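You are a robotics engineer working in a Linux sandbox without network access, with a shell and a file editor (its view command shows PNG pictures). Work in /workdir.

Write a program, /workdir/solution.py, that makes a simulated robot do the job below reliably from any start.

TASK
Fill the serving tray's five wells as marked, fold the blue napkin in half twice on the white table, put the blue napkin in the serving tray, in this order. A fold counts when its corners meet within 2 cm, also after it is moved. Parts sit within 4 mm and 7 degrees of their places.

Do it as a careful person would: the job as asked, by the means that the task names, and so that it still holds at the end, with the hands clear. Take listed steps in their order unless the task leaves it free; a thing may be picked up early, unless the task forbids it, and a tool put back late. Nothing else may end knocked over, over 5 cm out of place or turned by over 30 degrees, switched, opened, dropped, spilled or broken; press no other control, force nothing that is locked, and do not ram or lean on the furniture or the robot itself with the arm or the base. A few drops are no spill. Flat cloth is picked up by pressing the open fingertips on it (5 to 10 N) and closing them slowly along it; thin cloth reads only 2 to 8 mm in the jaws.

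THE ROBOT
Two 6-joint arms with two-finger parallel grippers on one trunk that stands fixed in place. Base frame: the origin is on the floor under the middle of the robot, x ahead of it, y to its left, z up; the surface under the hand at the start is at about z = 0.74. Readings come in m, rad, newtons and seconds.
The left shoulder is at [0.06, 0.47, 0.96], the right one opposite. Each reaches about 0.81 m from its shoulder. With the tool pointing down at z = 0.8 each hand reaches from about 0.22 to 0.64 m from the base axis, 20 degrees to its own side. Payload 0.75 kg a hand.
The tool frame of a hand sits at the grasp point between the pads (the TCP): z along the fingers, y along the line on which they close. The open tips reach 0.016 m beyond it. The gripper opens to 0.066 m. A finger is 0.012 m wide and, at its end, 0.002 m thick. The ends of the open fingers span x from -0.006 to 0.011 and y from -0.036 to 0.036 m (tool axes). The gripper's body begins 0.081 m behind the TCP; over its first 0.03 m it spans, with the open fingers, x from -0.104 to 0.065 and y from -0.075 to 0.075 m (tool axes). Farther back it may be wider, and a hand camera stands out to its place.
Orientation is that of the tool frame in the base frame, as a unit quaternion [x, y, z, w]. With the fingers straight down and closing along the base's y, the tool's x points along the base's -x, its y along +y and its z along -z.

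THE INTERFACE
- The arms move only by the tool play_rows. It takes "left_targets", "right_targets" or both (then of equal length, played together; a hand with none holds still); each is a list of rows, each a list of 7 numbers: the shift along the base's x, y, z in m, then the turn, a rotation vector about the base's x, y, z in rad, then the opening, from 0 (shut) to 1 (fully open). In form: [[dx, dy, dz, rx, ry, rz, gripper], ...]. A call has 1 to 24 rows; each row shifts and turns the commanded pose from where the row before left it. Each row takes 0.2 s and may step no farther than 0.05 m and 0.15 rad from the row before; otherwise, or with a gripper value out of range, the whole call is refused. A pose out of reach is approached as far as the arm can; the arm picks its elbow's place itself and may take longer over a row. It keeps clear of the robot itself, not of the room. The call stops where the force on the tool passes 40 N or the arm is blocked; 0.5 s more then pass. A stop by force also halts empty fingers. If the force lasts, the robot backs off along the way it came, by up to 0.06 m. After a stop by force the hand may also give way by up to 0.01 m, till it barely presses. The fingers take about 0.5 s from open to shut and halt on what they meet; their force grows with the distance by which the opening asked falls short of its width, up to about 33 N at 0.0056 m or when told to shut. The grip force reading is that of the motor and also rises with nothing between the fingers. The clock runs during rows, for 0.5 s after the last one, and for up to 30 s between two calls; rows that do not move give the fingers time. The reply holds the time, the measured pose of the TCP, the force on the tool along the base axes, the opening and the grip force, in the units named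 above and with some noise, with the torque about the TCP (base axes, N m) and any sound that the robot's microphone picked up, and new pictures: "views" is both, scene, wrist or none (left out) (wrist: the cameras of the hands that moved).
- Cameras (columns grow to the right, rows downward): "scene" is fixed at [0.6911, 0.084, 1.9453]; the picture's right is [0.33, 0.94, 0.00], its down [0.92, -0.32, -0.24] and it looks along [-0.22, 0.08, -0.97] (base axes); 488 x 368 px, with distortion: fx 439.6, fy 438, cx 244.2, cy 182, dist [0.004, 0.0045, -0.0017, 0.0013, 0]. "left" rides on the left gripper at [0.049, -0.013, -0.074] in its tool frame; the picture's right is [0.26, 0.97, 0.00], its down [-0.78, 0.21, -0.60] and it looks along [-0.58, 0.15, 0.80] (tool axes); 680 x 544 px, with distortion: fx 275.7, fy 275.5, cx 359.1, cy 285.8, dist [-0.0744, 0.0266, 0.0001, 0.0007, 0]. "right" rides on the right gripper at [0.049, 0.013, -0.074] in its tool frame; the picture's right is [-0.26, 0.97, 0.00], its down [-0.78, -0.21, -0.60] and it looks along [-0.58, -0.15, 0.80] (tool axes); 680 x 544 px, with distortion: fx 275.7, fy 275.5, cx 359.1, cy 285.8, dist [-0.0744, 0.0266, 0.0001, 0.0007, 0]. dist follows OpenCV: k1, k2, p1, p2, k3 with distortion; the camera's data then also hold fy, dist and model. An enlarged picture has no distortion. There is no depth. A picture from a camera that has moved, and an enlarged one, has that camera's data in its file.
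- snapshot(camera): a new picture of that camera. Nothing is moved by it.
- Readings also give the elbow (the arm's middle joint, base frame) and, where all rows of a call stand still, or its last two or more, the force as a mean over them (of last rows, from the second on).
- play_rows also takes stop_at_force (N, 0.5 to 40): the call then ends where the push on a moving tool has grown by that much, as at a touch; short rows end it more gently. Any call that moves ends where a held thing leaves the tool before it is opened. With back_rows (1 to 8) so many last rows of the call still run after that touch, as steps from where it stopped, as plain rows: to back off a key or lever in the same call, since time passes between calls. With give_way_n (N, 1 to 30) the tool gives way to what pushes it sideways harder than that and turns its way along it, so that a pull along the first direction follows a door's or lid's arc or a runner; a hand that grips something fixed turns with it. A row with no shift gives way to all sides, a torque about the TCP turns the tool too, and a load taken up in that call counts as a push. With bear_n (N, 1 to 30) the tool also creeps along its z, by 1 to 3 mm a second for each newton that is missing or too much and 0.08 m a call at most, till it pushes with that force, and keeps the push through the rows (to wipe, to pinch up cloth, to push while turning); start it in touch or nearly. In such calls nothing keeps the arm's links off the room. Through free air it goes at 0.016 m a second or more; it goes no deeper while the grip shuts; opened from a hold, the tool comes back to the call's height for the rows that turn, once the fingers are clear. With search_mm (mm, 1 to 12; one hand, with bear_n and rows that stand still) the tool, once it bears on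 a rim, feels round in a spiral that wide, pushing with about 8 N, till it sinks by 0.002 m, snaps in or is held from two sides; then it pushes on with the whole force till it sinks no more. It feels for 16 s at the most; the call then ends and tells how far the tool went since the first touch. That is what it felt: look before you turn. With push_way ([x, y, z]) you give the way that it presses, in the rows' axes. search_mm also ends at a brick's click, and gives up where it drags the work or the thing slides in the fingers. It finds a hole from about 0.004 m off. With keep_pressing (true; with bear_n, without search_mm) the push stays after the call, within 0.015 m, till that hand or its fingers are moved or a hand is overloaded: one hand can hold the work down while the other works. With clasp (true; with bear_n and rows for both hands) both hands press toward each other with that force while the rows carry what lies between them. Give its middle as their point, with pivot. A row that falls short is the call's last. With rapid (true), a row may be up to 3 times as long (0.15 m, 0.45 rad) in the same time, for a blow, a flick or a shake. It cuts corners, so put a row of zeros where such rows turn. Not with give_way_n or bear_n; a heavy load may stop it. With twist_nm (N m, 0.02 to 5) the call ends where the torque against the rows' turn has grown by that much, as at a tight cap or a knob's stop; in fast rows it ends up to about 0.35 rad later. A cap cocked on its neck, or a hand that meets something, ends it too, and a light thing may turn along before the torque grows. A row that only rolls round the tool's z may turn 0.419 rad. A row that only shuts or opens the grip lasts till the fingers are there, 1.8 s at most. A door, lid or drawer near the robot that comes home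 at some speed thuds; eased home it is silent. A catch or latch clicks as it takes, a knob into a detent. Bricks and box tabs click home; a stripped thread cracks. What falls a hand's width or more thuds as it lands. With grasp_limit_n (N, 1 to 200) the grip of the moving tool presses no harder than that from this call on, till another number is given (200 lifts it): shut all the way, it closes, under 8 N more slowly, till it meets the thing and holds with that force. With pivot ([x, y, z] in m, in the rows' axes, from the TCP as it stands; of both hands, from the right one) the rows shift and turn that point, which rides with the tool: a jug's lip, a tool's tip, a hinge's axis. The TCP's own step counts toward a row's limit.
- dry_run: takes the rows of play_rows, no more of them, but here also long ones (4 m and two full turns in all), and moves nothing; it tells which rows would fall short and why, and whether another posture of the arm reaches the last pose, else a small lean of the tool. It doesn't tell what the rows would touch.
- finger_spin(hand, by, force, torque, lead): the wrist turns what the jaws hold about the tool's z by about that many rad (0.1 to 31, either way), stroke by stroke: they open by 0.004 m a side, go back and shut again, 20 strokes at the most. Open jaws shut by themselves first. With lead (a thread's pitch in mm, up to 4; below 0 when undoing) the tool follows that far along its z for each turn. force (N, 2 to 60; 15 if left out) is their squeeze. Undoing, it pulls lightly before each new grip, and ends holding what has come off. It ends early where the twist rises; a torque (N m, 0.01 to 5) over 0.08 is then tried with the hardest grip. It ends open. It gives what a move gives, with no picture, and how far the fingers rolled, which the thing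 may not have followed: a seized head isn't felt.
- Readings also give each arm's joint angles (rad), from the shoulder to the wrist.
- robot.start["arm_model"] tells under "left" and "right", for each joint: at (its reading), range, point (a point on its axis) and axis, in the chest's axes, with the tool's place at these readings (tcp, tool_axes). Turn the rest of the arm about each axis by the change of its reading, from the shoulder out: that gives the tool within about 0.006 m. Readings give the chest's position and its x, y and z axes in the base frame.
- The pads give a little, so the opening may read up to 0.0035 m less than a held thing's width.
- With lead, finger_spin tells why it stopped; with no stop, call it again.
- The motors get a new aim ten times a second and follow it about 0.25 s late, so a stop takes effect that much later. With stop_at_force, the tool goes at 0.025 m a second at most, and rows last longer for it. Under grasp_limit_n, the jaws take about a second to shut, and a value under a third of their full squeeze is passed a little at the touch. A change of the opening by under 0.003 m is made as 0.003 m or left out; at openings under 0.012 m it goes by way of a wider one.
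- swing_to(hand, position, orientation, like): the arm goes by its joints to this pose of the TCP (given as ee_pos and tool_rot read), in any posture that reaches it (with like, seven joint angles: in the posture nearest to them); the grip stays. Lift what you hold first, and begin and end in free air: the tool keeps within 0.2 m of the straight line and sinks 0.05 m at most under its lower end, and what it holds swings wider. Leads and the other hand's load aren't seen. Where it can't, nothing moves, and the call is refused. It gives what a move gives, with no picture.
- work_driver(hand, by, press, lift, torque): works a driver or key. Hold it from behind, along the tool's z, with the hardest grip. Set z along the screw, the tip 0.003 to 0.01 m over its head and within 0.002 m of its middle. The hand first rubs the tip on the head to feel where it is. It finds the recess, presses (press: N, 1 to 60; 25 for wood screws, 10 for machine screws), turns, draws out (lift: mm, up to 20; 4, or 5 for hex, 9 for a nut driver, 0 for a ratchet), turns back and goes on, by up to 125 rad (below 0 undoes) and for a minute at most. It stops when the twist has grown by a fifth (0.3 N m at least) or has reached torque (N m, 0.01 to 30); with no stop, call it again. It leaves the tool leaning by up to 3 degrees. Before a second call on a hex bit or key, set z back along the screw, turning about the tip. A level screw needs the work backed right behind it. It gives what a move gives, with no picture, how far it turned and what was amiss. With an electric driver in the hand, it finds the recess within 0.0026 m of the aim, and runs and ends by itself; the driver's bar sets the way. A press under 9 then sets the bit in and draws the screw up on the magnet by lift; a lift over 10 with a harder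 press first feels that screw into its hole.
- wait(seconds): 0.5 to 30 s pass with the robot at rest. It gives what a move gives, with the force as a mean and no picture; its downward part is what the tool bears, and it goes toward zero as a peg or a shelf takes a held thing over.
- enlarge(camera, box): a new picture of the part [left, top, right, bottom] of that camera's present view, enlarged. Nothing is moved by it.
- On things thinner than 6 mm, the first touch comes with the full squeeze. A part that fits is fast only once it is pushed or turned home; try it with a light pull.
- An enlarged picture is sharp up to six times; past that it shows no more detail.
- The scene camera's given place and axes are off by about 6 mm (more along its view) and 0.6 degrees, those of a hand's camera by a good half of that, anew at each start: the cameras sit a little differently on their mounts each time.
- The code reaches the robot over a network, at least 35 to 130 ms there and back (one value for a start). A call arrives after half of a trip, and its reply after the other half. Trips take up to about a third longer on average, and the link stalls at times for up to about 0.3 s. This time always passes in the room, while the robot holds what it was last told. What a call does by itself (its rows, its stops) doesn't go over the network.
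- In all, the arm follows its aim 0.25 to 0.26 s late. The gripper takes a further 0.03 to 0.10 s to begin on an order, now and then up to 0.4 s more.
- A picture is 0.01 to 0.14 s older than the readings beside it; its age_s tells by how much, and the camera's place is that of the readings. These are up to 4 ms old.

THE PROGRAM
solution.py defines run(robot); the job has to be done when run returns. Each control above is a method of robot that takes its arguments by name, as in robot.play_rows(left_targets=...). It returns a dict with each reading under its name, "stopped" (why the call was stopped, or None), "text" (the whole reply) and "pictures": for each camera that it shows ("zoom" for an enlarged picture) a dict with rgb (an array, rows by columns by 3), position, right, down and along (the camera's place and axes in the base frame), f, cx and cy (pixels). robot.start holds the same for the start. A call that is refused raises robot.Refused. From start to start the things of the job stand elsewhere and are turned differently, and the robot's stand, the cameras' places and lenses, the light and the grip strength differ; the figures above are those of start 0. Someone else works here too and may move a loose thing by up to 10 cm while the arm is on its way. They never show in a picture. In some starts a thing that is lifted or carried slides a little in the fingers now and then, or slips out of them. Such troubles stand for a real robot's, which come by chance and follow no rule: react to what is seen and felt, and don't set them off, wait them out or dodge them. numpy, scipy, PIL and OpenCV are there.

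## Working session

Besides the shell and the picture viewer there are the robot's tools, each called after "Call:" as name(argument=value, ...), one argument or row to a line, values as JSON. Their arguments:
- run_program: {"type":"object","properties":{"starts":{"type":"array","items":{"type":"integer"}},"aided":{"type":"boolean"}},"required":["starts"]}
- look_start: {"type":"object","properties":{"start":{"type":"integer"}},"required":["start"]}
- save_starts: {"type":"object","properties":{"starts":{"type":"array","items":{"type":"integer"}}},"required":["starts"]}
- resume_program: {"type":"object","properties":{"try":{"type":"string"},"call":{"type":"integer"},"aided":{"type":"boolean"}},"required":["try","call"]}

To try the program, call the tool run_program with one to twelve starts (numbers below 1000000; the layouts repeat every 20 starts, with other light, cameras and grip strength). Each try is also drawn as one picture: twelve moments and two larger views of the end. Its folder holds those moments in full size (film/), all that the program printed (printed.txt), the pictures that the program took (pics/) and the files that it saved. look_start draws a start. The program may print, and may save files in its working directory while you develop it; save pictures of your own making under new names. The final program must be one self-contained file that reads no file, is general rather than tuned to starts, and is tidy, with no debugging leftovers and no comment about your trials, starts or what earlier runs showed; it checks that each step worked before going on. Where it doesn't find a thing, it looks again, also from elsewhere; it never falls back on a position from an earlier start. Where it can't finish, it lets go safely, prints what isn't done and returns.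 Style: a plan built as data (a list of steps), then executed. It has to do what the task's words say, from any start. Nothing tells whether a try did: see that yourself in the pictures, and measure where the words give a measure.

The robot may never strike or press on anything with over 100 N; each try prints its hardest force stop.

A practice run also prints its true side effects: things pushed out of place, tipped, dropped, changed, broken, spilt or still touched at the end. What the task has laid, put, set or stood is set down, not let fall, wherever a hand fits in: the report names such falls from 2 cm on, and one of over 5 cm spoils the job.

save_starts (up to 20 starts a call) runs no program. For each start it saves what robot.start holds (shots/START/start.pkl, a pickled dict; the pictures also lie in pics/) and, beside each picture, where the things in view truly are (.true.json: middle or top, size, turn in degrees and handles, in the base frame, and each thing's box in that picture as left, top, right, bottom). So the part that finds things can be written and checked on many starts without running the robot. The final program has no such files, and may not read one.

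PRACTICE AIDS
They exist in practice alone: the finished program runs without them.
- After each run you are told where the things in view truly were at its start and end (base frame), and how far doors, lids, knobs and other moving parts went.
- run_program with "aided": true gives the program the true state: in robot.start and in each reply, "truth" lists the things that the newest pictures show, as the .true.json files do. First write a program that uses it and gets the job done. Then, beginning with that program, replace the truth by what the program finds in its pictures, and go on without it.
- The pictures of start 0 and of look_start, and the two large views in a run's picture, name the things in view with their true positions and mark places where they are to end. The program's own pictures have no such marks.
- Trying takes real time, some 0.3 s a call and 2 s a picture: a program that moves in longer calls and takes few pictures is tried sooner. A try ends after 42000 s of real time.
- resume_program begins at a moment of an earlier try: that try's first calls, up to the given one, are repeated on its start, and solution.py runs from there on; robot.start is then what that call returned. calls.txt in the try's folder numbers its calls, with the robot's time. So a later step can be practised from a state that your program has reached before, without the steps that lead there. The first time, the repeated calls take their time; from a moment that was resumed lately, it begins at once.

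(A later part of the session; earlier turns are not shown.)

```bash
cd /workdir && cat src/d_tray_see.py src/e_fill.py
```

```text
# ---------------------------------------------------------------- seeing the tray and its parts

# The tray's frame lies on the table under its middle, with x along the row of wells and y toward that row.
TRAY_HALF = np.array([0.1495, 0.165])
BLOCK_Y, BLOCK_TOP, RIM_TOP, FLOOR_TOP, WELL_FLOOR = 0.075, 0.032, 0.0242, 0.006, 0.018
WELL_Y, LABEL_Y, LABEL_HALF = 0.1283, 0.087, np.array([0.02235, 0.00776])
BAY_MIDDLE, BAY_HALF = np.array([0.0, -0.0415, FLOOR_TOP]), np.array([0.141, 0.115])
TRAY_BOXES = np.array([[[-0.15, 0.073, 0], [0.15, 0.165, BLOCK_TOP]], [[-0.15, -0.165, 0], [0.15, -0.156, RIM_TOP]],
                       [[-0.15, -0.165, 0], [-0.141, 0.075, RIM_TOP]], [[0.141, -0.165, 0], [0.15, 0.075, RIM_TOP]],
                       [[-0.15, -0.165, 0], [0.15, 0.165, FLOOR_TOP]]])
WELL_LOOK, SIDE_LOOK = (0.45, 0.5, 0.5, 0.0), (0.5, 0.75, 0.9, 0.5)
CORNER_SIGNS = np.array([[-1, -1], [1, -1], [1, 1], [-1, 1]])

# A part's top is a bright ring as wide as its wall, or a cap with holes; hue is log(red / green) and log(blue / green)
# there. It is held depth below its top. Its well lies behind the label with its name, which has the given look.
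Part = namedtuple("Part", "name radius height wall holes hue contrast depth well_x well_radius label")
GLASS = Part("juice glass", 0.028, 0.080, 0.0024, 0, (0.05, 0.0), 0.1, 0.009, -0.11246, 0.02733, (-0.46, -0.77, -0.91, 0.4))
DIP = Part("dip pot", 0.025, 0.046, 0.003, 0, (-0.4, -0.3), 0.3, 0.003, -0.04316, 0.02436, (0.09, -0.54, -0.36, 0.25))
BUTTER = Part("butter pot", 0.0215, 0.042, 0.003, 0, (0.15, -0.9), 0.3, 0.003, 0.02012, 0.02084, (-0.64, -0.76, -0.15, 0.35))
SALT = Part("salt shaker", 0.013, 0.0535, 0.0, 6, (0.03, 0.0), 0.4, 0.011, 0.07341, 0.01531, (-0.69, -0.91, -1.03, 0.45))
PEPPER = Part("pepper shaker", 0.013, 0.0535, 0.0, 3, (0.03, 0.0), 0.4, 0.011, 0.12135, 0.01518, (0.6, 0.43, 0.3, 0.0))
PARTS = (BUTTER, DIP, SALT, PEPPER, GLASS)
HOLE_RING, CAP_RISE = 0.0055, 0.0012
LEAST_MATCH = 0.3


def ring(count):
    angles = np.arange(count) * 2 * np.pi / count
    return np.stack([np.cos(angles), np.sin(angles), 0 * angles], 1)


def tray_edges(eye):
    """The tray's edges as seen from this point, all in the tray's frame."""
    edges = Edges()
    for part in PARTS:
        edges += Edges.circle([part.well_x, WELL_Y, BLOCK_TOP], part.well_radius, WELL_LOOK, 24)
        corners = np.c_[[part.well_x, LABEL_Y] + CORNER_SIGNS * LABEL_HALF, [BLOCK_TOP] * 4]
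        for index, count in enumerate((11, 4, 11, 4)):
            edges += Edges.line(corners[index], corners[(index + 1) % 4], part.label, count)
    x, y = TRAY_HALF
    corners = np.array([[-x, -y], [x, -y], [x, BLOCK_Y], [x, y], [-x, y], [-x, BLOCK_Y]])
    for start, end in zip(corners, np.roll(corners, -1, 0)):
        facing = np.cross([*(end - start), 0], UP)[:2] @ (eye[:2] - start) > 0
        height = 0 if facing else BLOCK_TOP if min(start[1], end[1]) >= BLOCK_Y else RIM_TOP
        edges += Edges.line([*start, height], [*end, height], SIDE_LOOK, int(np.linalg.norm(end - start) / 0.008))
    return edges


def spot_tray(view):
    """The tray's frame, roughly: where its brown shape and its two coloured labels match the picture best."""
    plan = Map(view, (0.0, -0.6), (1.1, 0.85), TABLE_Z + RIM_TOP, 0.005)
    red, green, blue = np.moveaxis(np.log(plan.shade + 0.03), -1, 0)
    brown = np.clip((red - blue - 0.15) / 0.15, 0, 1) * (green < -0.6) * (red > green)
    layers = np.dstack([brown, blue > -0.4, green - red > 0.25, (green - blue > 0.5) & (green > -0.8)]).astype(np.float32)
    offsets = np.arange(-48, 49) * plan.cell
    options = []
    for yaw in np.radians(np.arange(0, 360, 4)):
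        local = (grid(offsets, offsets, [0]) @ turn(UP * yaw)).reshape(len(offsets), len(offsets), 3)[..., :2]
        beyond = (abs(local) - TRAY_HALF).max(-1)
        labels = [(abs(local - [part.well_x, LABEL_Y]) < LABEL_HALF + 0.002).all(-1) for part in (DIP, BUTTER)]
        shapes = [beyond < 0, (beyond > 0) & (beyond < 0.02), *labels]
        template = np.dstack([shape * weight / shape.sum() for shape, weight in zip(shapes, (3, 1, 0.6, 0.6))])
        _, score, _, cell = cv2.minMaxLoc(cv2.matchTemplate(layers, template.astype(np.float32), cv2.TM_CCORR))
        options.append((score, yaw, plan.place(np.add(cell, 48))[0]))
    _, yaw, middle = max(options, key=lambda option: option[0])
    return flat(middle, yaw)


def fit_tray(view, frame):
    """The tray's frame from a rough one, and how far the scene camera has to be moved for its size to be right.

    None if the tray is not there.
    """
    camera = inverse(frame) @ view.camera
    edges, shifts = tray_edges(camera[:3, 3]), np.arange(-0.018, 0.0181, 0.003)
    rough = best_camera(view, edges, camera, np.zeros(3), grid(shifts, shifts, [0], [0], [0], 4 * shifts), 3)
    steps = np.c_[np.eye(6)[:, [0, 1, 5]] * [0.01, 0.01, 0.05], np.r_[0.015 * unit(rough[:3, 3]), 0, 0, 0]]
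    fit = Fit(view, lambda x: edges, lambda x: nudged(rough, steps @ x, np.zeros(3)), np.zeros(4), (5, 3, 3))
    note("tray fit", fit.count, round(fit.share, 2), 1e3 * steps @ fit.x)
    if fit.share < 0.45:
        return None
    frame = view.camera @ inverse(nudged(rough, steps[:, :3] @ fit.x[:3], np.zeros(3)))
    return frame, frame[:3, :3] @ steps[:3, 3] * fit.x[3]


def circle_colours(view, frame, steps, radii, count):
    """The log colours on circles round the frame's origin after each of the steps, and where the first is in view."""
    circles = (np.reshape(radii, (-1, 1, 1)) * ring(count)).reshape(-1, 3) @ frame[:3, :3].T
    points = frame[:3, 3] + steps[:, None, :3] + circles + np.cross(steps[:, None, 3:], circles)
    pixels = view.project(points).reshape(len(steps), len(radii), count, 2)
    return np.log(view.colour(pixels) + 8), view.sees(pixels[:, 0])


def top_match(view, part, frame, steps, width):
    """How well the picture shows the part's top after each of these steps from the frame at its middle; 1 is best."""
    radii = part.radius + np.array([width, -width, width - part.wall, -width - part.wall][:4 if part.wall else 2])
    colours, seen = circle_colours(view, frame, steps, radii, 36)
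    hues = colours[:, 1, :, ::2] - colours[:, 1, :, 1:2]
    light = colours[..., 1:].mean(-1) if part.hue[1] > -0.1 else colours[..., 1]
    rises = [light[:, 1] - light[:, 0]] + ([light[:, 2] - light[:, 3]] if part.wall else [])
    rise = np.mean([np.maximum(np.tanh(rise / part.contrast), -0.4) for rise in rises], 0)
    return (rise * np.exp(-((hues - part.hue) ** 2).sum(-1) / 0.3) * seen).sum(1) / np.maximum(seen.sum(1), 22)


def close_match(view, part, frame, steps, width):
    """The same from near by and against any background: by both edges of a rim, or by the holes in a cap."""
    if part.wall:
        radii = part.radius + 0.45 * np.array([width, -width] * 2) - [0, 0, part.wall, part.wall]
        colours, _ = circle_colours(view, frame, steps, radii, 48)
        return np.tanh(np.linalg.norm(colours[:, ::2] - colours[:, 1::2], axis=-1) / (2 * part.contrast)).mean((1, 2))
    colours, _ = circle_colours(view, frame @ pose(UP * CAP_RISE), steps, HOLE_RING + np.array([0, -0.002, 0.002]), 48)
    light = colours.mean(-1)
    dark = np.tanh((light[:, 1:].min(1) - light[:, 0]) / 0.5)
    dark -= np.maximum(np.roll(dark, 3, 1), np.roll(dark, -3, 1)).clip(0)
    return dark.clip(0).reshape(len(steps), part.holes, -1).mean(1).max(1)


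def refine_top(view, part, frame, ways, reach, match=top_match):
    """The frame of the part's top, sought up to reach along each of the ways (steps of length 1), and its match."""
    for spacing, width in ((0.0015 if match is top_match else 0.001, 0.0014), (0.0004, 0.001), (0.00015, 0.0008)):
        offsets = spacing * np.arange(-round(reach / spacing), round(reach / spacing) + 1)
        steps = grid(*[offsets] * len(ways)) @ ways
        scores = match(view, part, frame, steps, width)
        frame, reach = nudged(frame, steps[scores.argmax()]), spacing
    return frame, scores.max()


def side_light(views, part, top):
    """How light the part's side is, from the pictures that show it."""
    lights, weights = [], []
    for view in views:
        eye = view.camera[:3, 3] - top[:3, 3]
        pixels = view.project(top[:3, 3] + part.radius * level(heading(eye)) - np.outer(np.linspace(0.02, 0.04, 6), UP))
        lights.append(view.colour(pixels)[:, 2].mean() / view.white)
        weights.append(view.sees(pixels).all() * np.clip(np.linalg.norm(eye[:2]) - part.radius, 0, 0.4 * eye[2]) / eye[2])
    return np.average(lights, weights=np.square(weights) + 1e-9)


def ground_height(points):
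    """How high a part stands at these places in the tray's frame: on the table, in the bay, on the block or in a well."""
    on_tray = (abs(points[:, :2]) < TRAY_HALF).all(1)
    in_well = np.min([np.hypot(points[:, 0] - part.well_x, points[:, 1] - WELL_Y) for part in PARTS], 0) < 0.012
    return np.select([in_well, on_tray & (points[:, 1] > BLOCK_Y), on_tray], [WELL_FLOOR + 0.003, BLOCK_TOP, FLOOR_TOP], 0.0)


def spot_parts(view, parts, tray, reach, taken):
    """The frames of these parts' tops within reach of the tray's bay, apart from the places that are taken."""
    offsets = np.arange(-reach, reach, 0.002)
    places = grid(offsets, offsets, [0]) + BAY_MIDDLE * [1, 1, 0]
    places = apply(tray, places + np.outer(ground_height(places), UP))
    found = {}
    for part in parts:
        free, frame = places, pose(UP * part.height)
        for other, top in {**taken, **found}.items():
            free = free[np.linalg.norm((free - top[:3, 3])[:, :2], axis=1) > 0.9 * (part.radius + other.radius)]
        steps = np.c_[free, 0 * free]
        scores = np.concatenate([top_match(view, part, frame, chunk, 0.0015) for chunk in np.array_split(steps, 20)])
        top, score = refine_top(view, part, nudged(frame, steps[scores.argmax()]), np.eye(6)[:2], 0.003)
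        note("spotted", part.name, round(score, 2), 1e3 * top[:3, 3])
        if score > LEAST_MATCH:
            found[part] = top
    return found


# ---------------------------------------------------------------- filling the wells

DOWN = [0, 0, -1]
PAD = np.array([0.0025, 0.0, 0.0])
CRUISE_Z = TABLE_Z + 0.138
PARKS = {"left": ([0.24, 0.56, 1.0], [0.12, 0.70, 1.0]), "right": ([0.24, -0.50, 1.0], [0.12, -0.66, 1.0])}
ROBOT_PLATE = np.array([[[-0.3, -0.7, 0.0], [0.19, 0.7, 0.84]]])
HAND_BOXES = np.array([[[-0.026, -0.076, -0.098], [0.026, 0.076, -0.068]], [[-0.106, -0.023, -0.135], [-0.03, 0.023, -0.092]],
                       [[0.02, -0.03, -0.088], [0.066, 0.03, -0.062]], [[-0.03, -0.03, -0.23], [0.03, 0.03, -0.098]]])
HAND_POINTS = np.concatenate([grid(*np.linspace(low, high, 5).T) for low, high in HAND_BOXES])


def hand_points(opening):
    """Points on the hand, in the tool's frame."""
    fingers = [(x, side * (opening / 2 + 0.003 + 0.34 * back), TIP[2] - back) for back in np.arange(0, 0.085, 0.007)
               for x in np.linspace(-0.002 - 0.35 * back, 0.009 + 0.2 * back, 3) for side in (-1, 1)]
    return np.r_[HAND_POINTS, fingers]


def box_distance(points, boxes):
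    beyond = np.maximum(boxes[:, 0] - points[:, None], points[:, None] - boxes[:, 1])
    return np.linalg.norm(np.maximum(beyond, 0), axis=2).min()


def cruising(arm, tool):
    """This pose, raised if need be till the hand clears all that stands on the table."""
    return arm.leaning(raised(tool, max(0.0, CRUISE_Z - tool[2, 3])), spare=0.008)


def park(body, arms, place=0):
    """Takes the hands out of the scene camera's way."""
    body.travel({arm: [cruising(arm, arm.tool), pose(PARKS[arm.name][place], pointing_down(-0.3 * arm.hand))] for arm in arms})


class Tray:
    """Where the tray stands and where the top of each part is; the parts' frames are kept in the tray's frame."""

    def __init__(self):
        self.frame, self.tops, self.seated = np.eye(4), {}, set()

    def top(self, part):
        return self.frame @ self.tops[part]

    def seat(self, part):
        """Where the part's top is when it stands in its well."""
        return self.frame @ pose([part.well_x, WELL_Y, WELL_FLOOR + part.height])

    def is_seated(self, view, part):
        top, match = refine_top(view, part, self.seat(part), np.eye(6)[:2], 0.006)
        note("seated?", part.name, round(match, 2), 1e3 * gap(self.seat(part), top)[:2])
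        return match > LEAST_MATCH and np.linalg.norm(gap(self.seat(part), top)[:2]) < 0.004

    def put(self, part, top):
        self.tops[part] = inverse(self.frame) @ top

    def survey(self, body):
        """Finds the tray and its parts from above, with the arms parked elsewhere if something is missing."""
        for place in range(2):
            park(body, body.arms.values(), place)
            rough = spot_tray(body.scene_view())
            view = body.scene_view(apply(rough, np.c_[CORNER_SIGNS * (TRAY_HALF + 0.04), np.zeros(4)]))
            found = fit_tray(view, rough)
            if found is None:
                continue
            self.frame, shift = found
            body.scene_shift += shift
            view.camera[:3, 3] += shift
            tops = {part: self.seat(part) for part in PARTS if self.is_seated(view, part)}
            self.seated = set(tops)
            for reach in (0.17, 0.28):
                missing = [part for part in PARTS if part not in tops]
                tops.update(spot_parts(view, missing, self.frame, reach, tops))
            self.tops = {part: inverse(self.frame) @ top for part, top in tops.items()}
            if len(tops) == len(PARTS):
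                break
        if not self.tops:
            raise Trouble("the tray and its parts are not in sight")
        return view

    def look(self, body, arm, loose=0.001):
        """The hand camera's picture, placed by the tray's edges in it; None if they are not where they should be."""
        view = body.hand_view(arm)
        for part in self.tops:
            ends = [apply(self.top(part), part.radius * ring(12) - UP * depth) for depth in (0, part.height)]
            cv2.fillConvexPoly(view.hidden, cv2.convexHull(view.project(np.concatenate(ends)).astype(np.int32)), 1)
        for slide in (loose, 0.004):
            moved = arm.take_bearings(view, lambda eye: tray_edges(apply(inverse(self.frame), eye)).moved(self.frame), slide)
            if moved is not None:
                self.frame = moved @ self.frame
                return body.hand_view(arm)
        return None

    def clearance(self, points, apart=None):
        """How near these points come to the tray and the parts other than apart."""
        local = apply(inverse(self.frame), points)
        distances = [box_distance(local, TRAY_BOXES)]
        for part, top in self.tops.items():
            if part != apart:
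                beyond = np.c_[np.linalg.norm(local[:, :2] - top[:2, 3], axis=1) - part.radius, local[:, 2] - top[2, 3]]
                distances.append(np.linalg.norm(np.maximum(beyond, 0), axis=1).min())
        return min(distances)


def get_bearings(body, tray):
    """Finds the tray and the parts, learns how the left hand truly lies, and tells the two shakers apart."""
    arm, views = body.left, [tray.survey(body)]
    for turned, aside in ((-0.7, 0.03), (0.7, -0.03), (0.0, 0.06), (-1.4, -0.06)):
        middle = tray.frame[:3, 3] + UP * 0.165
        yaw = arm.bearing(middle) + turned
        over = arm.leaning(pose(middle + aside * np.cross(UP, level(arm.bearing(middle))), pointing_down(yaw)), spare=0.03)
        body.travel({arm: over}, {arm: FULL_OPENING}, views="wrist")
        views += filter(None, [tray.look(body, arm)])
        if len(views) > 2:
            break
    if len(views) < 2:
        raise Trouble("the left hand's camera does not find the tray")
    loose = [part for part in (PEPPER, SALT) if part in tray.tops and part not in tray.seated]
    lights = sorted((side_light(views, part, tray.top(part)), index) for index, part in enumerate(loose))
    note("shakers", lights)
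    if len(loose) == 2:
        tray.tops[PEPPER], tray.tops[SALT] = [tray.tops[loose[index]] for _, index in lights]
    elif loose and not tray.seated & {PEPPER, SALT}:
        tray.tops[SALT if lights[0][0] > 0.24 else PEPPER] = tray.tops.pop(loose[0])


def holding(part, top, axes):
    """The tool's pose when it holds the part whose top is there."""
    return pose(top[:3, 3] - UP * part.depth - axes[:3, :3] @ PAD, axes)


def wide_opening(part):
    return min(FULL_OPENING, 2 * part.radius + 0.022)


def choose_grips(arm, tray, part, tried):
    """The tool's axes for taking the part and for seating it: equally leant, in reach, clear, and with a good view.

    Those like the tried ones are shunned.
    """
    landmarks = apply(tray.frame, tray_edges(UP).points)

    def options(top, lean, opening):
        for yaw in np.radians(np.arange(0, 360, 12)):
            tool = holding(part, top, pointing_down(yaw, lean))
            if not arm.reaches(tool, 0.012):
                continue
            points = apply(tool, hand_points(opening))
            room = min(tray.clearance(points, part), box_distance(points, ROBOT_PLATE))
            seen = apply(inverse(tool @ arm.mount), landmarks)
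            in_view = (abs(seen[:, 0]) < 1.1 * seen[:, 2]) & (abs(seen[:, 1] + 0.6 * seen[:, 2]) < 0.4 * seen[:, 2])
            if room > 0.002:
                again = sum(np.linalg.norm(gap(tool, other)) < 0.3 for other in tried)
                strain = 12 * max(0.0, arm.span(tool) - 0.54)
                yield 0.008 / min(room, 0.014) + 20 / (in_view.sum() + 8) + 0.4 * again + strain, arm.angles_for(tool)[5], tool

    choices = []
    for lean in np.radians([0, 8, -8, 16, -16, 22, -22, 28, -28, 33, -33, 38, -38, 43, -43]):
        if choices and min(choice[0] for choice in choices) < 1.4 + 1.5 * abs(lean):
            break
        if part.holes and lean < -0.3:
            continue
        places = list(options(tray.seat(part), lean, 2 * part.radius + 0.008))
        for cost, roll, pick in options(tray.top(part), lean, wide_opening(part)) if places else ():
            choices += [(cost + more + 1.5 * abs(lean) + 0.2 * abs(end - roll) + 0.05 * abs(roll - arm.angles[5]), pick, place)
                        for more, end, place in places if abs(end - roll) < 2.2]
    if not choices:
        raise Trouble(f"there is no room to hold the {part.name}")
    cost, pick, place = min(choices, key=lambda choice: choice[0])
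    note("grips", part.name, round(cost, 2), "lean", np.degrees(np.arccos(min(1, -pick[2, 2]))).round(), np.sign(pick[2, 0]), np.degrees([arm.angles_for(t)[5] for t in (pick, place)]),
         "room", round(1e3 * tray.clearance(apply(pick, hand_points(wide_opening(part))), part)), round(1e3 * tray.clearance(apply(place, hand_points(2 * part.radius + 0.008)), part)))
    return pick, place


def take_part(body, tray, part, axes):
    """Grips the part where it stands; returns the frame of its top in the tool's frame, or None if that failed."""
    arm = body.left

    def over(height):
        return raised(holding(part, tray.top(part), axes), height + part.depth + TIP[2])

    def sight(*searches):
        view, top = tray.look(body, arm) or body.hand_view(arm), tray.top(part)
        for match, reach in searches:
            top, score = refine_top(view, part, top, np.eye(6)[:2], reach, match)
            note("sighted", part.name, round(score, 2), 1e3 * gap(tray.top(part), top)[:2], 1e3 * gap(holding(part, top, axes), arm.tool)[:3])
            if score < LEAST_MATCH:
                return False
        tray.put(part, top)
        return True

    body.travel({arm: [cruising(arm, arm.tool), cruising(arm, over(0.02)), over(0.02)]}, {arm: wide_opening(part)}, views="wrist")
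    if not sight((top_match, 0.015)):
        return None
    if np.linalg.norm(gap(arm.tool, over(0.02))[:2]) > 0.006:
        body.travel({arm: over(0.016)})
    body.ease(arm, PAD, apply(over(0.005), PAD), 0.012, views="wrist")
    if not sight((top_match, 0.005), (close_match, 0.003)):
        return None
    goal = apply(tray.top(part), -UP * part.depth)
    if not body.ease(arm, PAD, goal, 0.012) and apply(arm.tool, PAD)[2] < goal[2] + 0.005:
        body.grip({arm: 0.0}, rows=3, views="wrist")
        if abs(arm.width - 2 * part.radius + 0.001) < 0.005 and sight((close_match, 0.005)):
            return inverse(arm.tool) @ tray.top(part)
        body.grip({arm: wide_opening(part)})
    body.move({arm: raised(arm.tool, 0.04)}, step=0.02)
    return None


def carry_way(arm, tray, part, held, goal):
    """The lowest way to the goal on which the hand and the part in it clear the other things."""
    foot = apply(held, np.concatenate([part.radius * ring(12) - UP * share * part.height for share in (0.5, 1)]))
    points = np.r_[hand_points(arm.width), foot]
    for height in np.arange(goal[2, 3], goal[2, 3] + 0.09, 0.008):
        ends = [raised(tool, max(0.0, height - tool[2, 3])) for tool in (arm.tool, goal)]
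        if min(tray.clearance(apply(tool, points), part) for tool in straight(*ends, 0.01)[:-1] or ends) > 0.012:
            break
    return [*ends, goal]


def find_in_hand(view, part, top, across):
    """The frame of the held part's top, expected at top, with across the line on which the fingers close.

    None if the part has tilted or slid too far to be seated.
    """
    ways = np.array([[*np.cross(across, UP), 0, 0, 0], [*UP, 0, 0, 0], [0, 0, 0, *(25 * across)]])
    slid, best = refine_top(view, part, top, ways if part.wall else np.eye(6)[:2], 0.008, close_match)
    same, step = close_match(view, part, top, np.zeros((1, 6)), 0.0008)[0], gap(top, slid)
    note("in hand", round(same, 2), round(best, 2), 1e3 * step)
    if same > max(LEAST_MATCH, best - 0.15):
        return top
    slight = np.linalg.norm(step[3:]) < 0.06 if part.wall else np.linalg.norm(step[:2]) < 0.001
    return slid if slight and best > LEAST_MATCH else None


def seat_part(body, tray, part, held, axes):
    """Lowers the held part into its well and lets go; False, with the hand raised, if it slides or does not go in."""
    arm, depth = body.left, BLOCK_TOP - WELL_FLOOR

    def over_well():
        top = pose(tray.seat(part)[:3, 3] + UP * (depth + 0.018), axes[:3, :3] @ held[:3, :3])
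        return nudged(top, np.r_[0, 0, 0, np.cross(top[:3, 2], UP)]) @ inverse(held)

    def rim():
        return apply(tray.frame, [part.well_x, WELL_Y, BLOCK_TOP])

    def foot():
        """The place of the part's foot from the middle of the well's rim, by a look at both."""
        nonlocal held
        tray.put(part, arm.tool @ held)
        view = tray.look(body, arm) if arm.width > part.radius else None
        top = view and find_in_hand(view, part, arm.tool @ held, arm.tool[:3, 1])
        if top is None:
            raise Trouble(f"the {part.name} or the tray has moved")
        held = inverse(arm.tool) @ top
        note("foot", part.name, 1e3 * (apply(top, -UP * part.height) - rim()))
        return apply(top, -UP * part.height) - rim()

    def lower(height):
        body.ease(arm, apply(held, -UP * part.height), rim() + UP * height, 0.004, views="wrist")
        return foot()

    try:
        body.travel({arm: carry_way(arm, tray, part, held, over_well())}, step=0.03, views="wrist")
        if np.linalg.norm(foot()[:2]) > 0.006:
            body.travel({arm: over_well()})
        for height in (0.011, 0.006, 0.004, 0.003, 0.002):
            if np.linalg.norm(lower(height)[:2]) < 0.0008 and height < 0.01:
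                break
        lower(-0.002)
        if lower(-depth - 0.0015)[2] > 0.004 - depth:
            note("SEARCH", body.grip({arm: 0.0}, rows=3, bear_n=6, search_mm=4, push_way=DOWN, views="wrist"))
            if foot()[2] > 0.004 - depth:
                raise Trouble(f"the {part.name} is caught on the rim")
    except Trouble as trouble:
        note("NOT SEATED", trouble)
        body.move({arm: raised(arm.tool, 0.03)}, step=0.015)
        return False
    body.grip({arm: 2 * part.radius + 0.008}, rows=2)
    body.travel({arm: raised(arm.aim_tool, 0.045)}, step=0.015, views="wrist")
    tray.put(part, tray.seat(part))
    return True


def put_back(body, tray, part, held, grip):
    """Stands the held part where it was taken; grip is the tool's pose of that moment in the tray's frame."""
    arm = body.left
    if arm.width > part.radius and tray.look(body, arm) is None:
        tray.survey(body)
    if arm.width > part.radius:
        body.travel({arm: carry_way(arm, tray, part, held, raised(tray.frame @ grip, 0.045))}, step=0.03)
        body.travel({arm: raised(tray.frame @ grip, 0.012)}, step=0.015)
        body.grip({arm: 0.0}, rows=7, bear_n=2, push_way=DOWN)
    body.grip({arm: wide_opening(part)}, rows=4)
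    body.move({arm: raised(arm.tool, 0.045)}, step=0.015)


def fill_well(body, tray, part):
    """Takes the part to its well; if it is not where it was seen, slides or is lost, it is sought and taken again."""
    arm, tried = body.left, []
    for attempt in range(7):
        if attempt:
            get_bearings(body, tray)
        if part in tray.tops and part not in tray.seated:
            pick, place = choose_grips(arm, tray, part, tried)
            tried += [pick, place]
            held = take_part(body, tray, part, pick)
            if held is None:
                continue
            grip = inverse(tray.frame) @ arm.tool
            if not seat_part(body, tray, part, held, place):
                put_back(body, tray, part, held, grip)
            elif tray.is_seated(tray.look(body, arm) or body.hand_view(arm), part):
                tray.seated.add(part)
        if part in tray.seated:
            return
    raise Trouble(f"the {part.name} is not in its well")
```

```bash
cd /workdir && sed -n 92,156p src/b_arm.py && cat src/c_cloth_see.py && cat dev/e18.py dev/e19.py dev/build.sh dev/t41.py
```

```text
        for reading, width in plan:
            if plain:
                command = nudged(reading, gap(self.aim, self.command))
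            else:
                before, angles = angles, self.angles_for(reading)
                self.senses = np.clip(self.senses + wrap(angles - before) / 0.001, -1, 1)
                self.trim *= np.exp(-np.linalg.norm(gap(aim, reading)[:3]) / 0.1)
                command = nudged(reading, self.lead(angles) + self.trim)
            step = gap(commands[-1], command)
            if len(plan) > 2 and width != opening and np.linalg.norm(step[:2]) < 0.00095:
                step[:2] += unit(reading[:2, 0]) * np.copysign(0.001, step[:2] @ reading[:2, 0])
            step /= max(1.0, np.linalg.norm(step[:3]) / 0.0495, np.linalg.norm(step[3:]) / 0.148)
            rows.append([*step.tolist(), float(np.clip(width / FULL_OPENING, 0, 1))])
            commands.append(nudged(commands[-1], step))
            aim, opening = reading, width
        return rows, commands[1:]

    def kinematics(self, angles):
        """The tool's pose at these joint angles, and how it moves with each of them."""
        frame, axes, points = np.eye(4), [], []
        for axis, point, change in zip(self.joint_axes, self.joint_points, angles - self.rest_angles):
            axes.append(frame[:3, :3] @ axis)
            points.append(apply(frame, point))
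            rotation = cv2.Rodrigues(axis * change)[0]
            frame = frame @ pose(point - rotation @ point, rotation)
        tool = frame @ self.rest_tool
        return tool, np.r_[np.cross(axes, tool[:3, 3] - points).T, np.transpose(axes)]

    def angles_for(self, tool, wrist=None):
        """The joint angles that give this pose, with the elbow up and the wrist bent down (1), up (-1) or as it is."""
        reach = apply(tool, self.wrist) - self.shoulder
        rest_reach = self.joint_points[4] - self.shoulder
        swing = wrap(heading(reach) - heading(rest_reach)) * self.joint_axes[0, 2]
        angles = np.r_[self.rest_angles[0] + swing, 0.3, 1.6, 0.0, 1.2, 0.0]
        angles[5] = turn_vector(tool[:3, :3] @ self.kinematics(angles)[0][:3, :3].T) @ self.kinematics(angles)[1][3:, 5]
        for _ in range(14):
            reached, slopes = self.kinematics(angles)
            step = np.linalg.solve(slopes.T @ slopes + 1e-5 * np.eye(6), slopes.T @ gap(reached, tool))
            angles = angles + step / max(1.0, 2.5 * abs(step).max())
            if abs(step).max() < 2e-4:
                break
        if angles[4] * (wrist or self.angles[4]) < 0:
            angles[3:] = angles[3:] * [1, -1, 1] + [np.pi, 0, np.pi]
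        return np.r_[angles[:3], wrap(angles[3:])]

    def bring(self, angles, joints, point, target):
        """Changes these three of the angles till the point, given in the tool's frame, is at the target."""
        for _ in range(5):
            tool, slopes = self.kinematics(angles)
            moves = slopes[:3, joints] + np.cross(slopes[3:, joints].T, tool[:3, :3] @ point).T
            angles[joints] += np.linalg.solve(moves.T @ moves + 1e-5 * np.eye(3), moves.T @ (target - apply(tool, point)))
        return self.kinematics(angles)[0]

    def wrist_way(self, angles, wrist_angles, tips):
        """Readings that take the fingertips through these points while the wrist's joints turn evenly to these angles."""
        angles, way = angles.copy(), []
        for tip, wrist in zip(tips, np.linspace(angles[3:], wrist_angles, len(tips) + 1)[1:]):
            angles[3:] = wrist
            way.append(self.bring(angles, [0, 1, 2], TIP, tip))
        return way

    def span(self, tool):
        """How far the arm is stretched; a wrist below the shoulder counts for more, as the shoulder nears its stop."""
        reach = apply(tool, self.wrist) - self.shoulder - self.shift
        return np.linalg.norm(reach) + 0.28 * max(0.0, -reach[2])


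# ---------------------------------------------------------------- seeing the napkin

CHECK_LOOK = (0.85, 0.52, 0.17, 0.25)
CHECK_PITCH, STRIPE, CHECKS = 0.0603, 0.0133, 6
HALF_SIDE = CHECKS * CHECK_PITCH / 2
WORK_AREA = ((0.16, -0.42), (0.86, 0.62))


class Map:
    """A picture redrawn as seen from straight above, on a level plane; rows run along x and columns along y."""

    def __init__(self, view, low, high, height, cell=0.001):
        self.low, self.cell, self.height = np.array(low[:2], float), cell, height
        axes = [np.arange(a, b, cell) for a, b in zip(low[:2], high[:2])]
        self.points = grid(*axes, [height]).reshape(len(axes[0]), len(axes[1]), 3)
        pixels = view.project(self.points)
        self.seen = view.sees(pixels, 0)
        self.rgb = view.colour(pixels, 0.5) * self.seen[..., None]
        bright = self.rgb[self.seen] if self.seen.any() else np.ones((1, 3))
        self.white = np.median(bright[bright.min(1) >= np.percentile(bright.min(1), 85)], 0)
        self.shade = self.rgb / np.maximum(self.white, 1)

    def place(self, columns_rows):
        cells = np.asarray(columns_rows, float).reshape(-1, 2)[:, ::-1]
        return np.c_[self.low + cells * self.cell, np.full(len(cells), self.height)]

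    def cells(self, points):
        return ((np.asarray(points)[..., :2] - self.low) / self.cell)[..., ::-1]

    def blueness(self):
        red, _, blue = np.moveaxis(self.shade, -1, 0)
        return (blue - red) / (blue + red + 0.1)


def check_edges(plan):
    """The outlines of the napkin's dark squares."""
    dark = plan.blueness() > 0.27
    red = cv2.GaussianBlur(plan.shade[..., 0], (0, 0), 0.8)
    slope = np.stack(np.gradient(cv2.GaussianBlur(red, (0, 0), 1.2))[::-1], -1)
    edges = Edges()
    for outline in cv2.findContours(dark.astype(np.uint8), cv2.RETR_LIST, cv2.CHAIN_APPROX_NONE)[0]:
        if cv2.contourArea(outline) * plan.cell ** 2 < 4e-4:
            continue
        cells = outline[::8, 0].astype(np.float32)
        outward = unit(sample(slope, cells))
        offsets = np.arange(-4, 4.1, 0.25)
        rise = np.maximum(np.gradient(sample(red, cells[:, None] + outward[:, None] * offsets[:, None]), axis=1), 0)
        weights = np.maximum(rise - 0.5 * rise.max(1, keepdims=True), 0) + 1e-9
        cells = cells + outward * ((weights * offsets).sum(1) / weights.sum(1))[:, None]
        across = np.c_[outward[:, ::-1], np.zeros(len(cells))]
        edges += Edges(plan.place(cells), np.cross(UP, across), [CHECK_LOOK] * len(cells))[rise.sum(1) > 0.2]
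    return edges


def flat(point, yaw):
    """A frame on the table."""
    return pose([point[0], point[1], TABLE_Z], turn(UP * yaw))


def on_table(points):
    return points * [1, 1, 0] + UP * TABLE_Z


def rigid_fit(points, places):
    """The level shift and turn that take the points closest to the places."""
    a, b = points - points.mean(0), places - places.mean(0)
    rotation = turn(UP * np.arctan2(np.cross(a, b)[:, 2].sum(), (a * b)[:, :2].sum()))
    return pose(places.mean(0) - rotation @ points.mean(0), rotation)


class Cloth:
    """What a picture shows of the napkin: its outline, the middles of its whole dark squares, and their edges."""

    def __init__(self, view, height, area):
        self.plan = plan = Map(view, *area, height)
        self.blue = blue = cv2.GaussianBlur(plan.blueness(), (0, 0), 1.0) * (plan.shade[..., 2] > 0.3)
        squares = cv2.morphologyEx((blue > 0.27).astype(np.uint8), cv2.MORPH_OPEN, np.ones((5, 5)))
        cloth = cv2.morphologyEx((blue > 0.045) * cv2.dilate(squares, np.ones((45, 45))), cv2.MORPH_CLOSE, np.ones((5, 5)))
        labels, count = ndimage.label(cv2.morphologyEx(cloth, cv2.MORPH_OPEN, np.ones((3, 3))))
        darks = ndimage.sum(blue > 0.27, labels, np.arange(count + 1))
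        if darks[1:].max(initial=0) * plan.cell ** 2 < 0.003:
            raise Trouble("the napkin is not in sight")
        mask = ndimage.binary_fill_holes(labels == 1 + darks[1:].argmax())
        self.outline = plan.place(cv2.findContours(mask.astype(np.uint8), cv2.RETR_EXTERNAL, cv2.CHAIN_APPROX_NONE)[0][0])
        self.share = mask.sum() * plan.cell ** 2 / (2 * HALF_SIDE) ** 2
        self.edges = check_edges(plan)
        red = cv2.GaussianBlur(plan.shade[..., 0], (0, 0), 0.8)
        dark = mask & (red < (np.median(red[mask & (blue > 0.27)]) + np.median(red[mask & (blue < 0.2)])) / 2)
        dark = cv2.morphologyEx(dark.astype(np.uint8), cv2.MORPH_OPEN, np.ones((7, 7)))
        _, _, stats, middles = cv2.connectedComponentsWithStats(dark)
        sizes = stats[:, cv2.CC_STAT_AREA] * (plan.cell / (CHECK_PITCH - STRIPE)) ** 2
        self.squares = plan.place(middles[(sizes > 0.8) & (sizes < 1.25)])

    def box(self):
        """The frame of the smallest rectangle round the outline, turned by 45 degrees at most, and its sides."""
        corners = cv2.boxPoints(cv2.minAreaRect(self.outline[:, :2].astype(np.float32)))
        frame = flat(corners.mean(0), wrap(4 * heading(corners[1] - corners[0])) / 4)
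        return frame, np.ptp(apply(inverse(frame), self.outline), axis=0)[:2]

    def border(self, point, outward, width=0.015):
        """The outline's outermost place on the line through the point."""
        offsets = self.outline - point
        reach = offsets[abs(offsets @ np.cross(UP, outward)) < width] @ outward
        if not len(reach):
            raise Trouble("the napkin's border is hidden")
        return point + outward * np.median(reach[reach > reach.max() - 0.006])

    def blueness_at(self, points):
        return sample(self.blue, self.plan.cells(points))


class Weave:
    """The napkin's own shape, taken while it lies open: where its threads run, in a frame at its middle.

    Once it is folded, the frame is that of the layer which was last seen on top.
    """

    def __init__(self):
        self.frame, self.threads, self.squares, self.weights = np.eye(4), None, None, None

    def learn(self, cloth):
        frame, _ = cloth.box()
        if len(cloth.squares) < 30:
            raise Trouble("the napkin is not seen lying open")
        local = apply(inverse(frame), cloth.squares)[:, :2]
        index = np.round((local - (local.min(0) + local.max(0)) / 2) / CHECK_PITCH - 0.5) + 0.5
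        self.threads = np.c_[index * CHECK_PITCH, np.zeros(len(index))]
        for axis, way in enumerate(np.eye(3)[:2]):
            beyond = [cloth.squares[index[:, axis] * side > 2] + side * CHECK_PITCH / 2 * frame[:3, axis] for side in (-1, 1)]
            low, high = (np.median(cloth.blueness_at(points)) for points in beyond)
            self.threads += np.sign(low - high) * STRIPE / 2 * way
        self.frame = rigid_fit(self.threads, cloth.squares)
        self.squares = apply(inverse(self.frame), cloth.squares)
        nearness = self.nearness(self.threads)
        self.weights = np.linalg.solve(nearness + 0.01 * np.eye(len(nearness)), self.squares - self.threads)

    def nearness(self, threads):
        distances = np.linalg.norm(np.reshape(threads, (-1, 1, 3)) - self.threads, axis=2)
        return np.exp(-0.5 * (distances / 0.08) ** 2)

    def at(self, along, across):
        """Where the point lies that is that far from the middle, counted along the threads."""
        threads = np.stack(np.broadcast_arrays(along, across, 0.0), -1)
        return on_table(apply(self.frame, threads + (self.nearness(threads) @ self.weights).reshape(threads.shape)))

    def follow(self, cloth, guess, uppermost):
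        """Finds the frame of the part that is uppermost (a test on thread places), from a guess."""
        own = self.squares[uppermost(self.threads)]
        for reach in (0.029, 0.015, 0.006):
            distances = np.linalg.norm(apply(guess, own)[:, None] - cloth.squares, axis=2)
            matched = distances.min(1, initial=1) < reach
            if matched.sum() < max(2, len(own) / 2):
                raise Trouble("the napkin's top layer does not lie flat")
            guess = rigid_fit(own[matched], cloth.squares[distances.argmin(1)[matched]])
        self.frame = guess


def see_napkin(body, height):
    """The napkin in an enlarged scene picture, taken to lie at this height over the table."""
    outline = Cloth(body.scene_view(), TABLE_Z + height, WORK_AREA).outline[:, :2]
    middle, half = (outline.min(0) + outline.max(0)) / 2, np.maximum(np.ptp(outline, axis=0) / 2 + 0.04, 0.2)
    view = body.scene_view(grid(*np.transpose([middle - half, middle + half]), [TABLE_Z]))
    return Cloth(view, TABLE_Z + height, (middle - half - 0.05, middle + half + 0.05))
STARTS = [0, 1, 3, 4, 6, 7, 9, 10, 14, 17, 18, 19]
def trial(robot):
    s = start_number(); body = Body(Spy(robot)); k = STARTS.index(s % 20); tray = Tray()
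    V.update({"pin": 3, "low": 0.005, "from": 0.042, "depth": 0.023, "deep": 0.027, "across": 0.018, "tail": 0.038, "open_r": 0.044,
              "iron": (0.022, 0.034)[k % 2], "iron_x": 0.10, "iron_y": (0.135, 0.135, 0.15, 0.15)[k % 4], "iron_n": (3, 3, 2)[k % 3],
              "tilt": np.radians((1.5, 3.0)[k // 2 % 2]), "lag": (0.009, 0.009, 0.0)[k // 4 % 3]})
    V["more"] = 0.005 + 0.8 * V["lag"]
    say("VARIANT", V)
    for step in make_plan():
        say("STEP", step.what, CALLS[0])
        try: step.action(body, tray, *step.things)
        except Trouble as t:
            if step.action is not fill_well: raise
            say("TROUBLE", t)
    say("DONE")
STARTS = [0, 1, 3, 4, 6, 7, 9, 10, 14, 17, 18, 19]
def rel(axes):
    c = corners(); return 1e3 * ((c - c[1:3].mean(0)) @ axes)[:, :2]
def trial(robot):
    s = start_number(); body = Body(Spy(robot)); k = STARTS.index(s % 20); tray = Tray(); weave = Weave()
    V.update({"tail": 0.038, "rtilt": [lambda w: 0.0018 / w, lambda w: np.radians(6)][k % 2], "rlag": 0.004})
    get_bearings(body, tray)
    for step in (fold_once, take_open_corner, fold_again):
        say("STEP", step.__name__, CALLS[0]); step(body, tray, weave)
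    L, R = body.left, body.right
    tilts = {"3": lambda w: np.radians(3), "prog": lambda w: 0.003 / w, "9": lambda w: np.radians(9)}
    kinds = [(t, p) for t in tilts for p in (0, 1)]
    for n in range(6):
        t, pinned = kinds[(k + n) % 6]
        for look in range(2):
            park(body, [L, R]); square = see_napkin(body, 0.007); frame, sides = square.box(); ahead = frame[:3, 1]
            spine = square.border(frame[:3, 3], ahead, 0.03); c0 = rel(frame[:3, :3])
            if look or spine[1] < 0.085: break
            drag(body, square.edges, {R: astride(R, spine - 0.13 * ahead, heading(ahead), 0.062)}, -0.09 * ahead, 8)
            body.scene_view(); say("DRAGBACK", (rel(frame[:3, :3]) - c0).round().astype(int).tolist(), "moved", ints(corners()[1]))
        anchor = spine - 0.04 * ahead
        if pinned:
            pin = astride(R, spine - 0.135 * ahead, heading(ahead), 0.06)
            pin = pin._replace(tool=tip_at(spine - 0.14 * ahead + 0.004 * UP, pointing_down(heading(ahead), np.radians(42))))
            if not press(body, square.edges, {R: pin}, 5, 0.02, keep_pressing=True): say("no pin"); continue
        hold = nip(anchor, ahead, 0.058, astride(L, anchor, heading(ahead) - np.pi / 2, 0).tool, tilts[t], 0.0 if pinned else 0.005)
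        ok = pinch(body, square.edges[(square.edges.points - anchor) @ ahead < -0.01], {L: hold}, 4, 0.022)
        hands(body); w0 = L.width; c1 = rel(frame[:3, :3])
        if pinned: lift_off(body, [R]); park(body, [R])
        if not ok: say("TRIAL", t, pinned, "MISSED", (c1 - c0).round().astype(int).tolist()); continue
        tip = on_table(apply(L.tool, TIP)); axes = pointing_down(heading(ahead) - np.pi / 2)
        at = lambda y, z: L.leaning(tip_at(tip + y * ahead + z * UP, axes), spare=0.008)
        body.move({L: [raised(L.tool, 0.02), at(0.01, 0.045), at(0.03, 0.07)]}, step=0.02, rest=1, views="wrist"); w1 = L.width; c2 = rel(frame[:3, :3])
        body.move({L: [at(0.045, 0.04), at(0.06, 0.012)]}, step=0.02, rest=1)
        let_go(body, L, ahead, 0.04); c3 = rel(frame[:3, :3])
        say("TRIAL", t, pinned, "w", round(1e3 * w0, 1), round(1e3 * w1, 1), "was", c0[[0, 3]].round().astype(int).tolist(), *[(c - c0)[[0, 3]].round().astype(int).tolist() for c in (c1, c2, c3)], "top", TRUTH["blue napkin"]["top_z"], "call", CALLS[0])
    say("DONE")
#!/bin/bash
cd /workdir; cat src/[a-y]_*.py src/z_dev.py "$@" > solution.py; python3 -m py_compile solution.py && python3 -c "
import runpy; m=runpy.run_path('solution.py'); assert 'run' in m and 'trial' in m; print('built')"
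"""corners of the laid end, per call round the second fold's release"""
import sys,re; sys.path.insert(0,'/workdir/dev')
from calls import calls, napkin
import numpy as np
for a in sys.argv[1:]:
    run,starts=a.split(':')
    for s in starts.split(','):
        t=open(f'/workdir/runs/{run}_start{s}/log.txt').read()
        if 'AT laid' not in t: continue
        n=int(re.findall(r'\[(\d+)\] t=',t[:t.index('AT laid')])[-1]); c=calls(run,s); o=f'{run} s{s} [{n}]'
        for i in range(n,n+8):
            if i>len(c): break
            p=napkin(c[i-1][2])
            if p is not None and 'left_ee_pos' in c[i-1][2]:
                m=p[1:3].mean(0)*[1,1,0]+[0,0,740]; o+=' | %d: '%i+' '.join('%d,%d,%d'%tuple(np.round(q-m)) for q in p[[0,3]])
        print(o)
```

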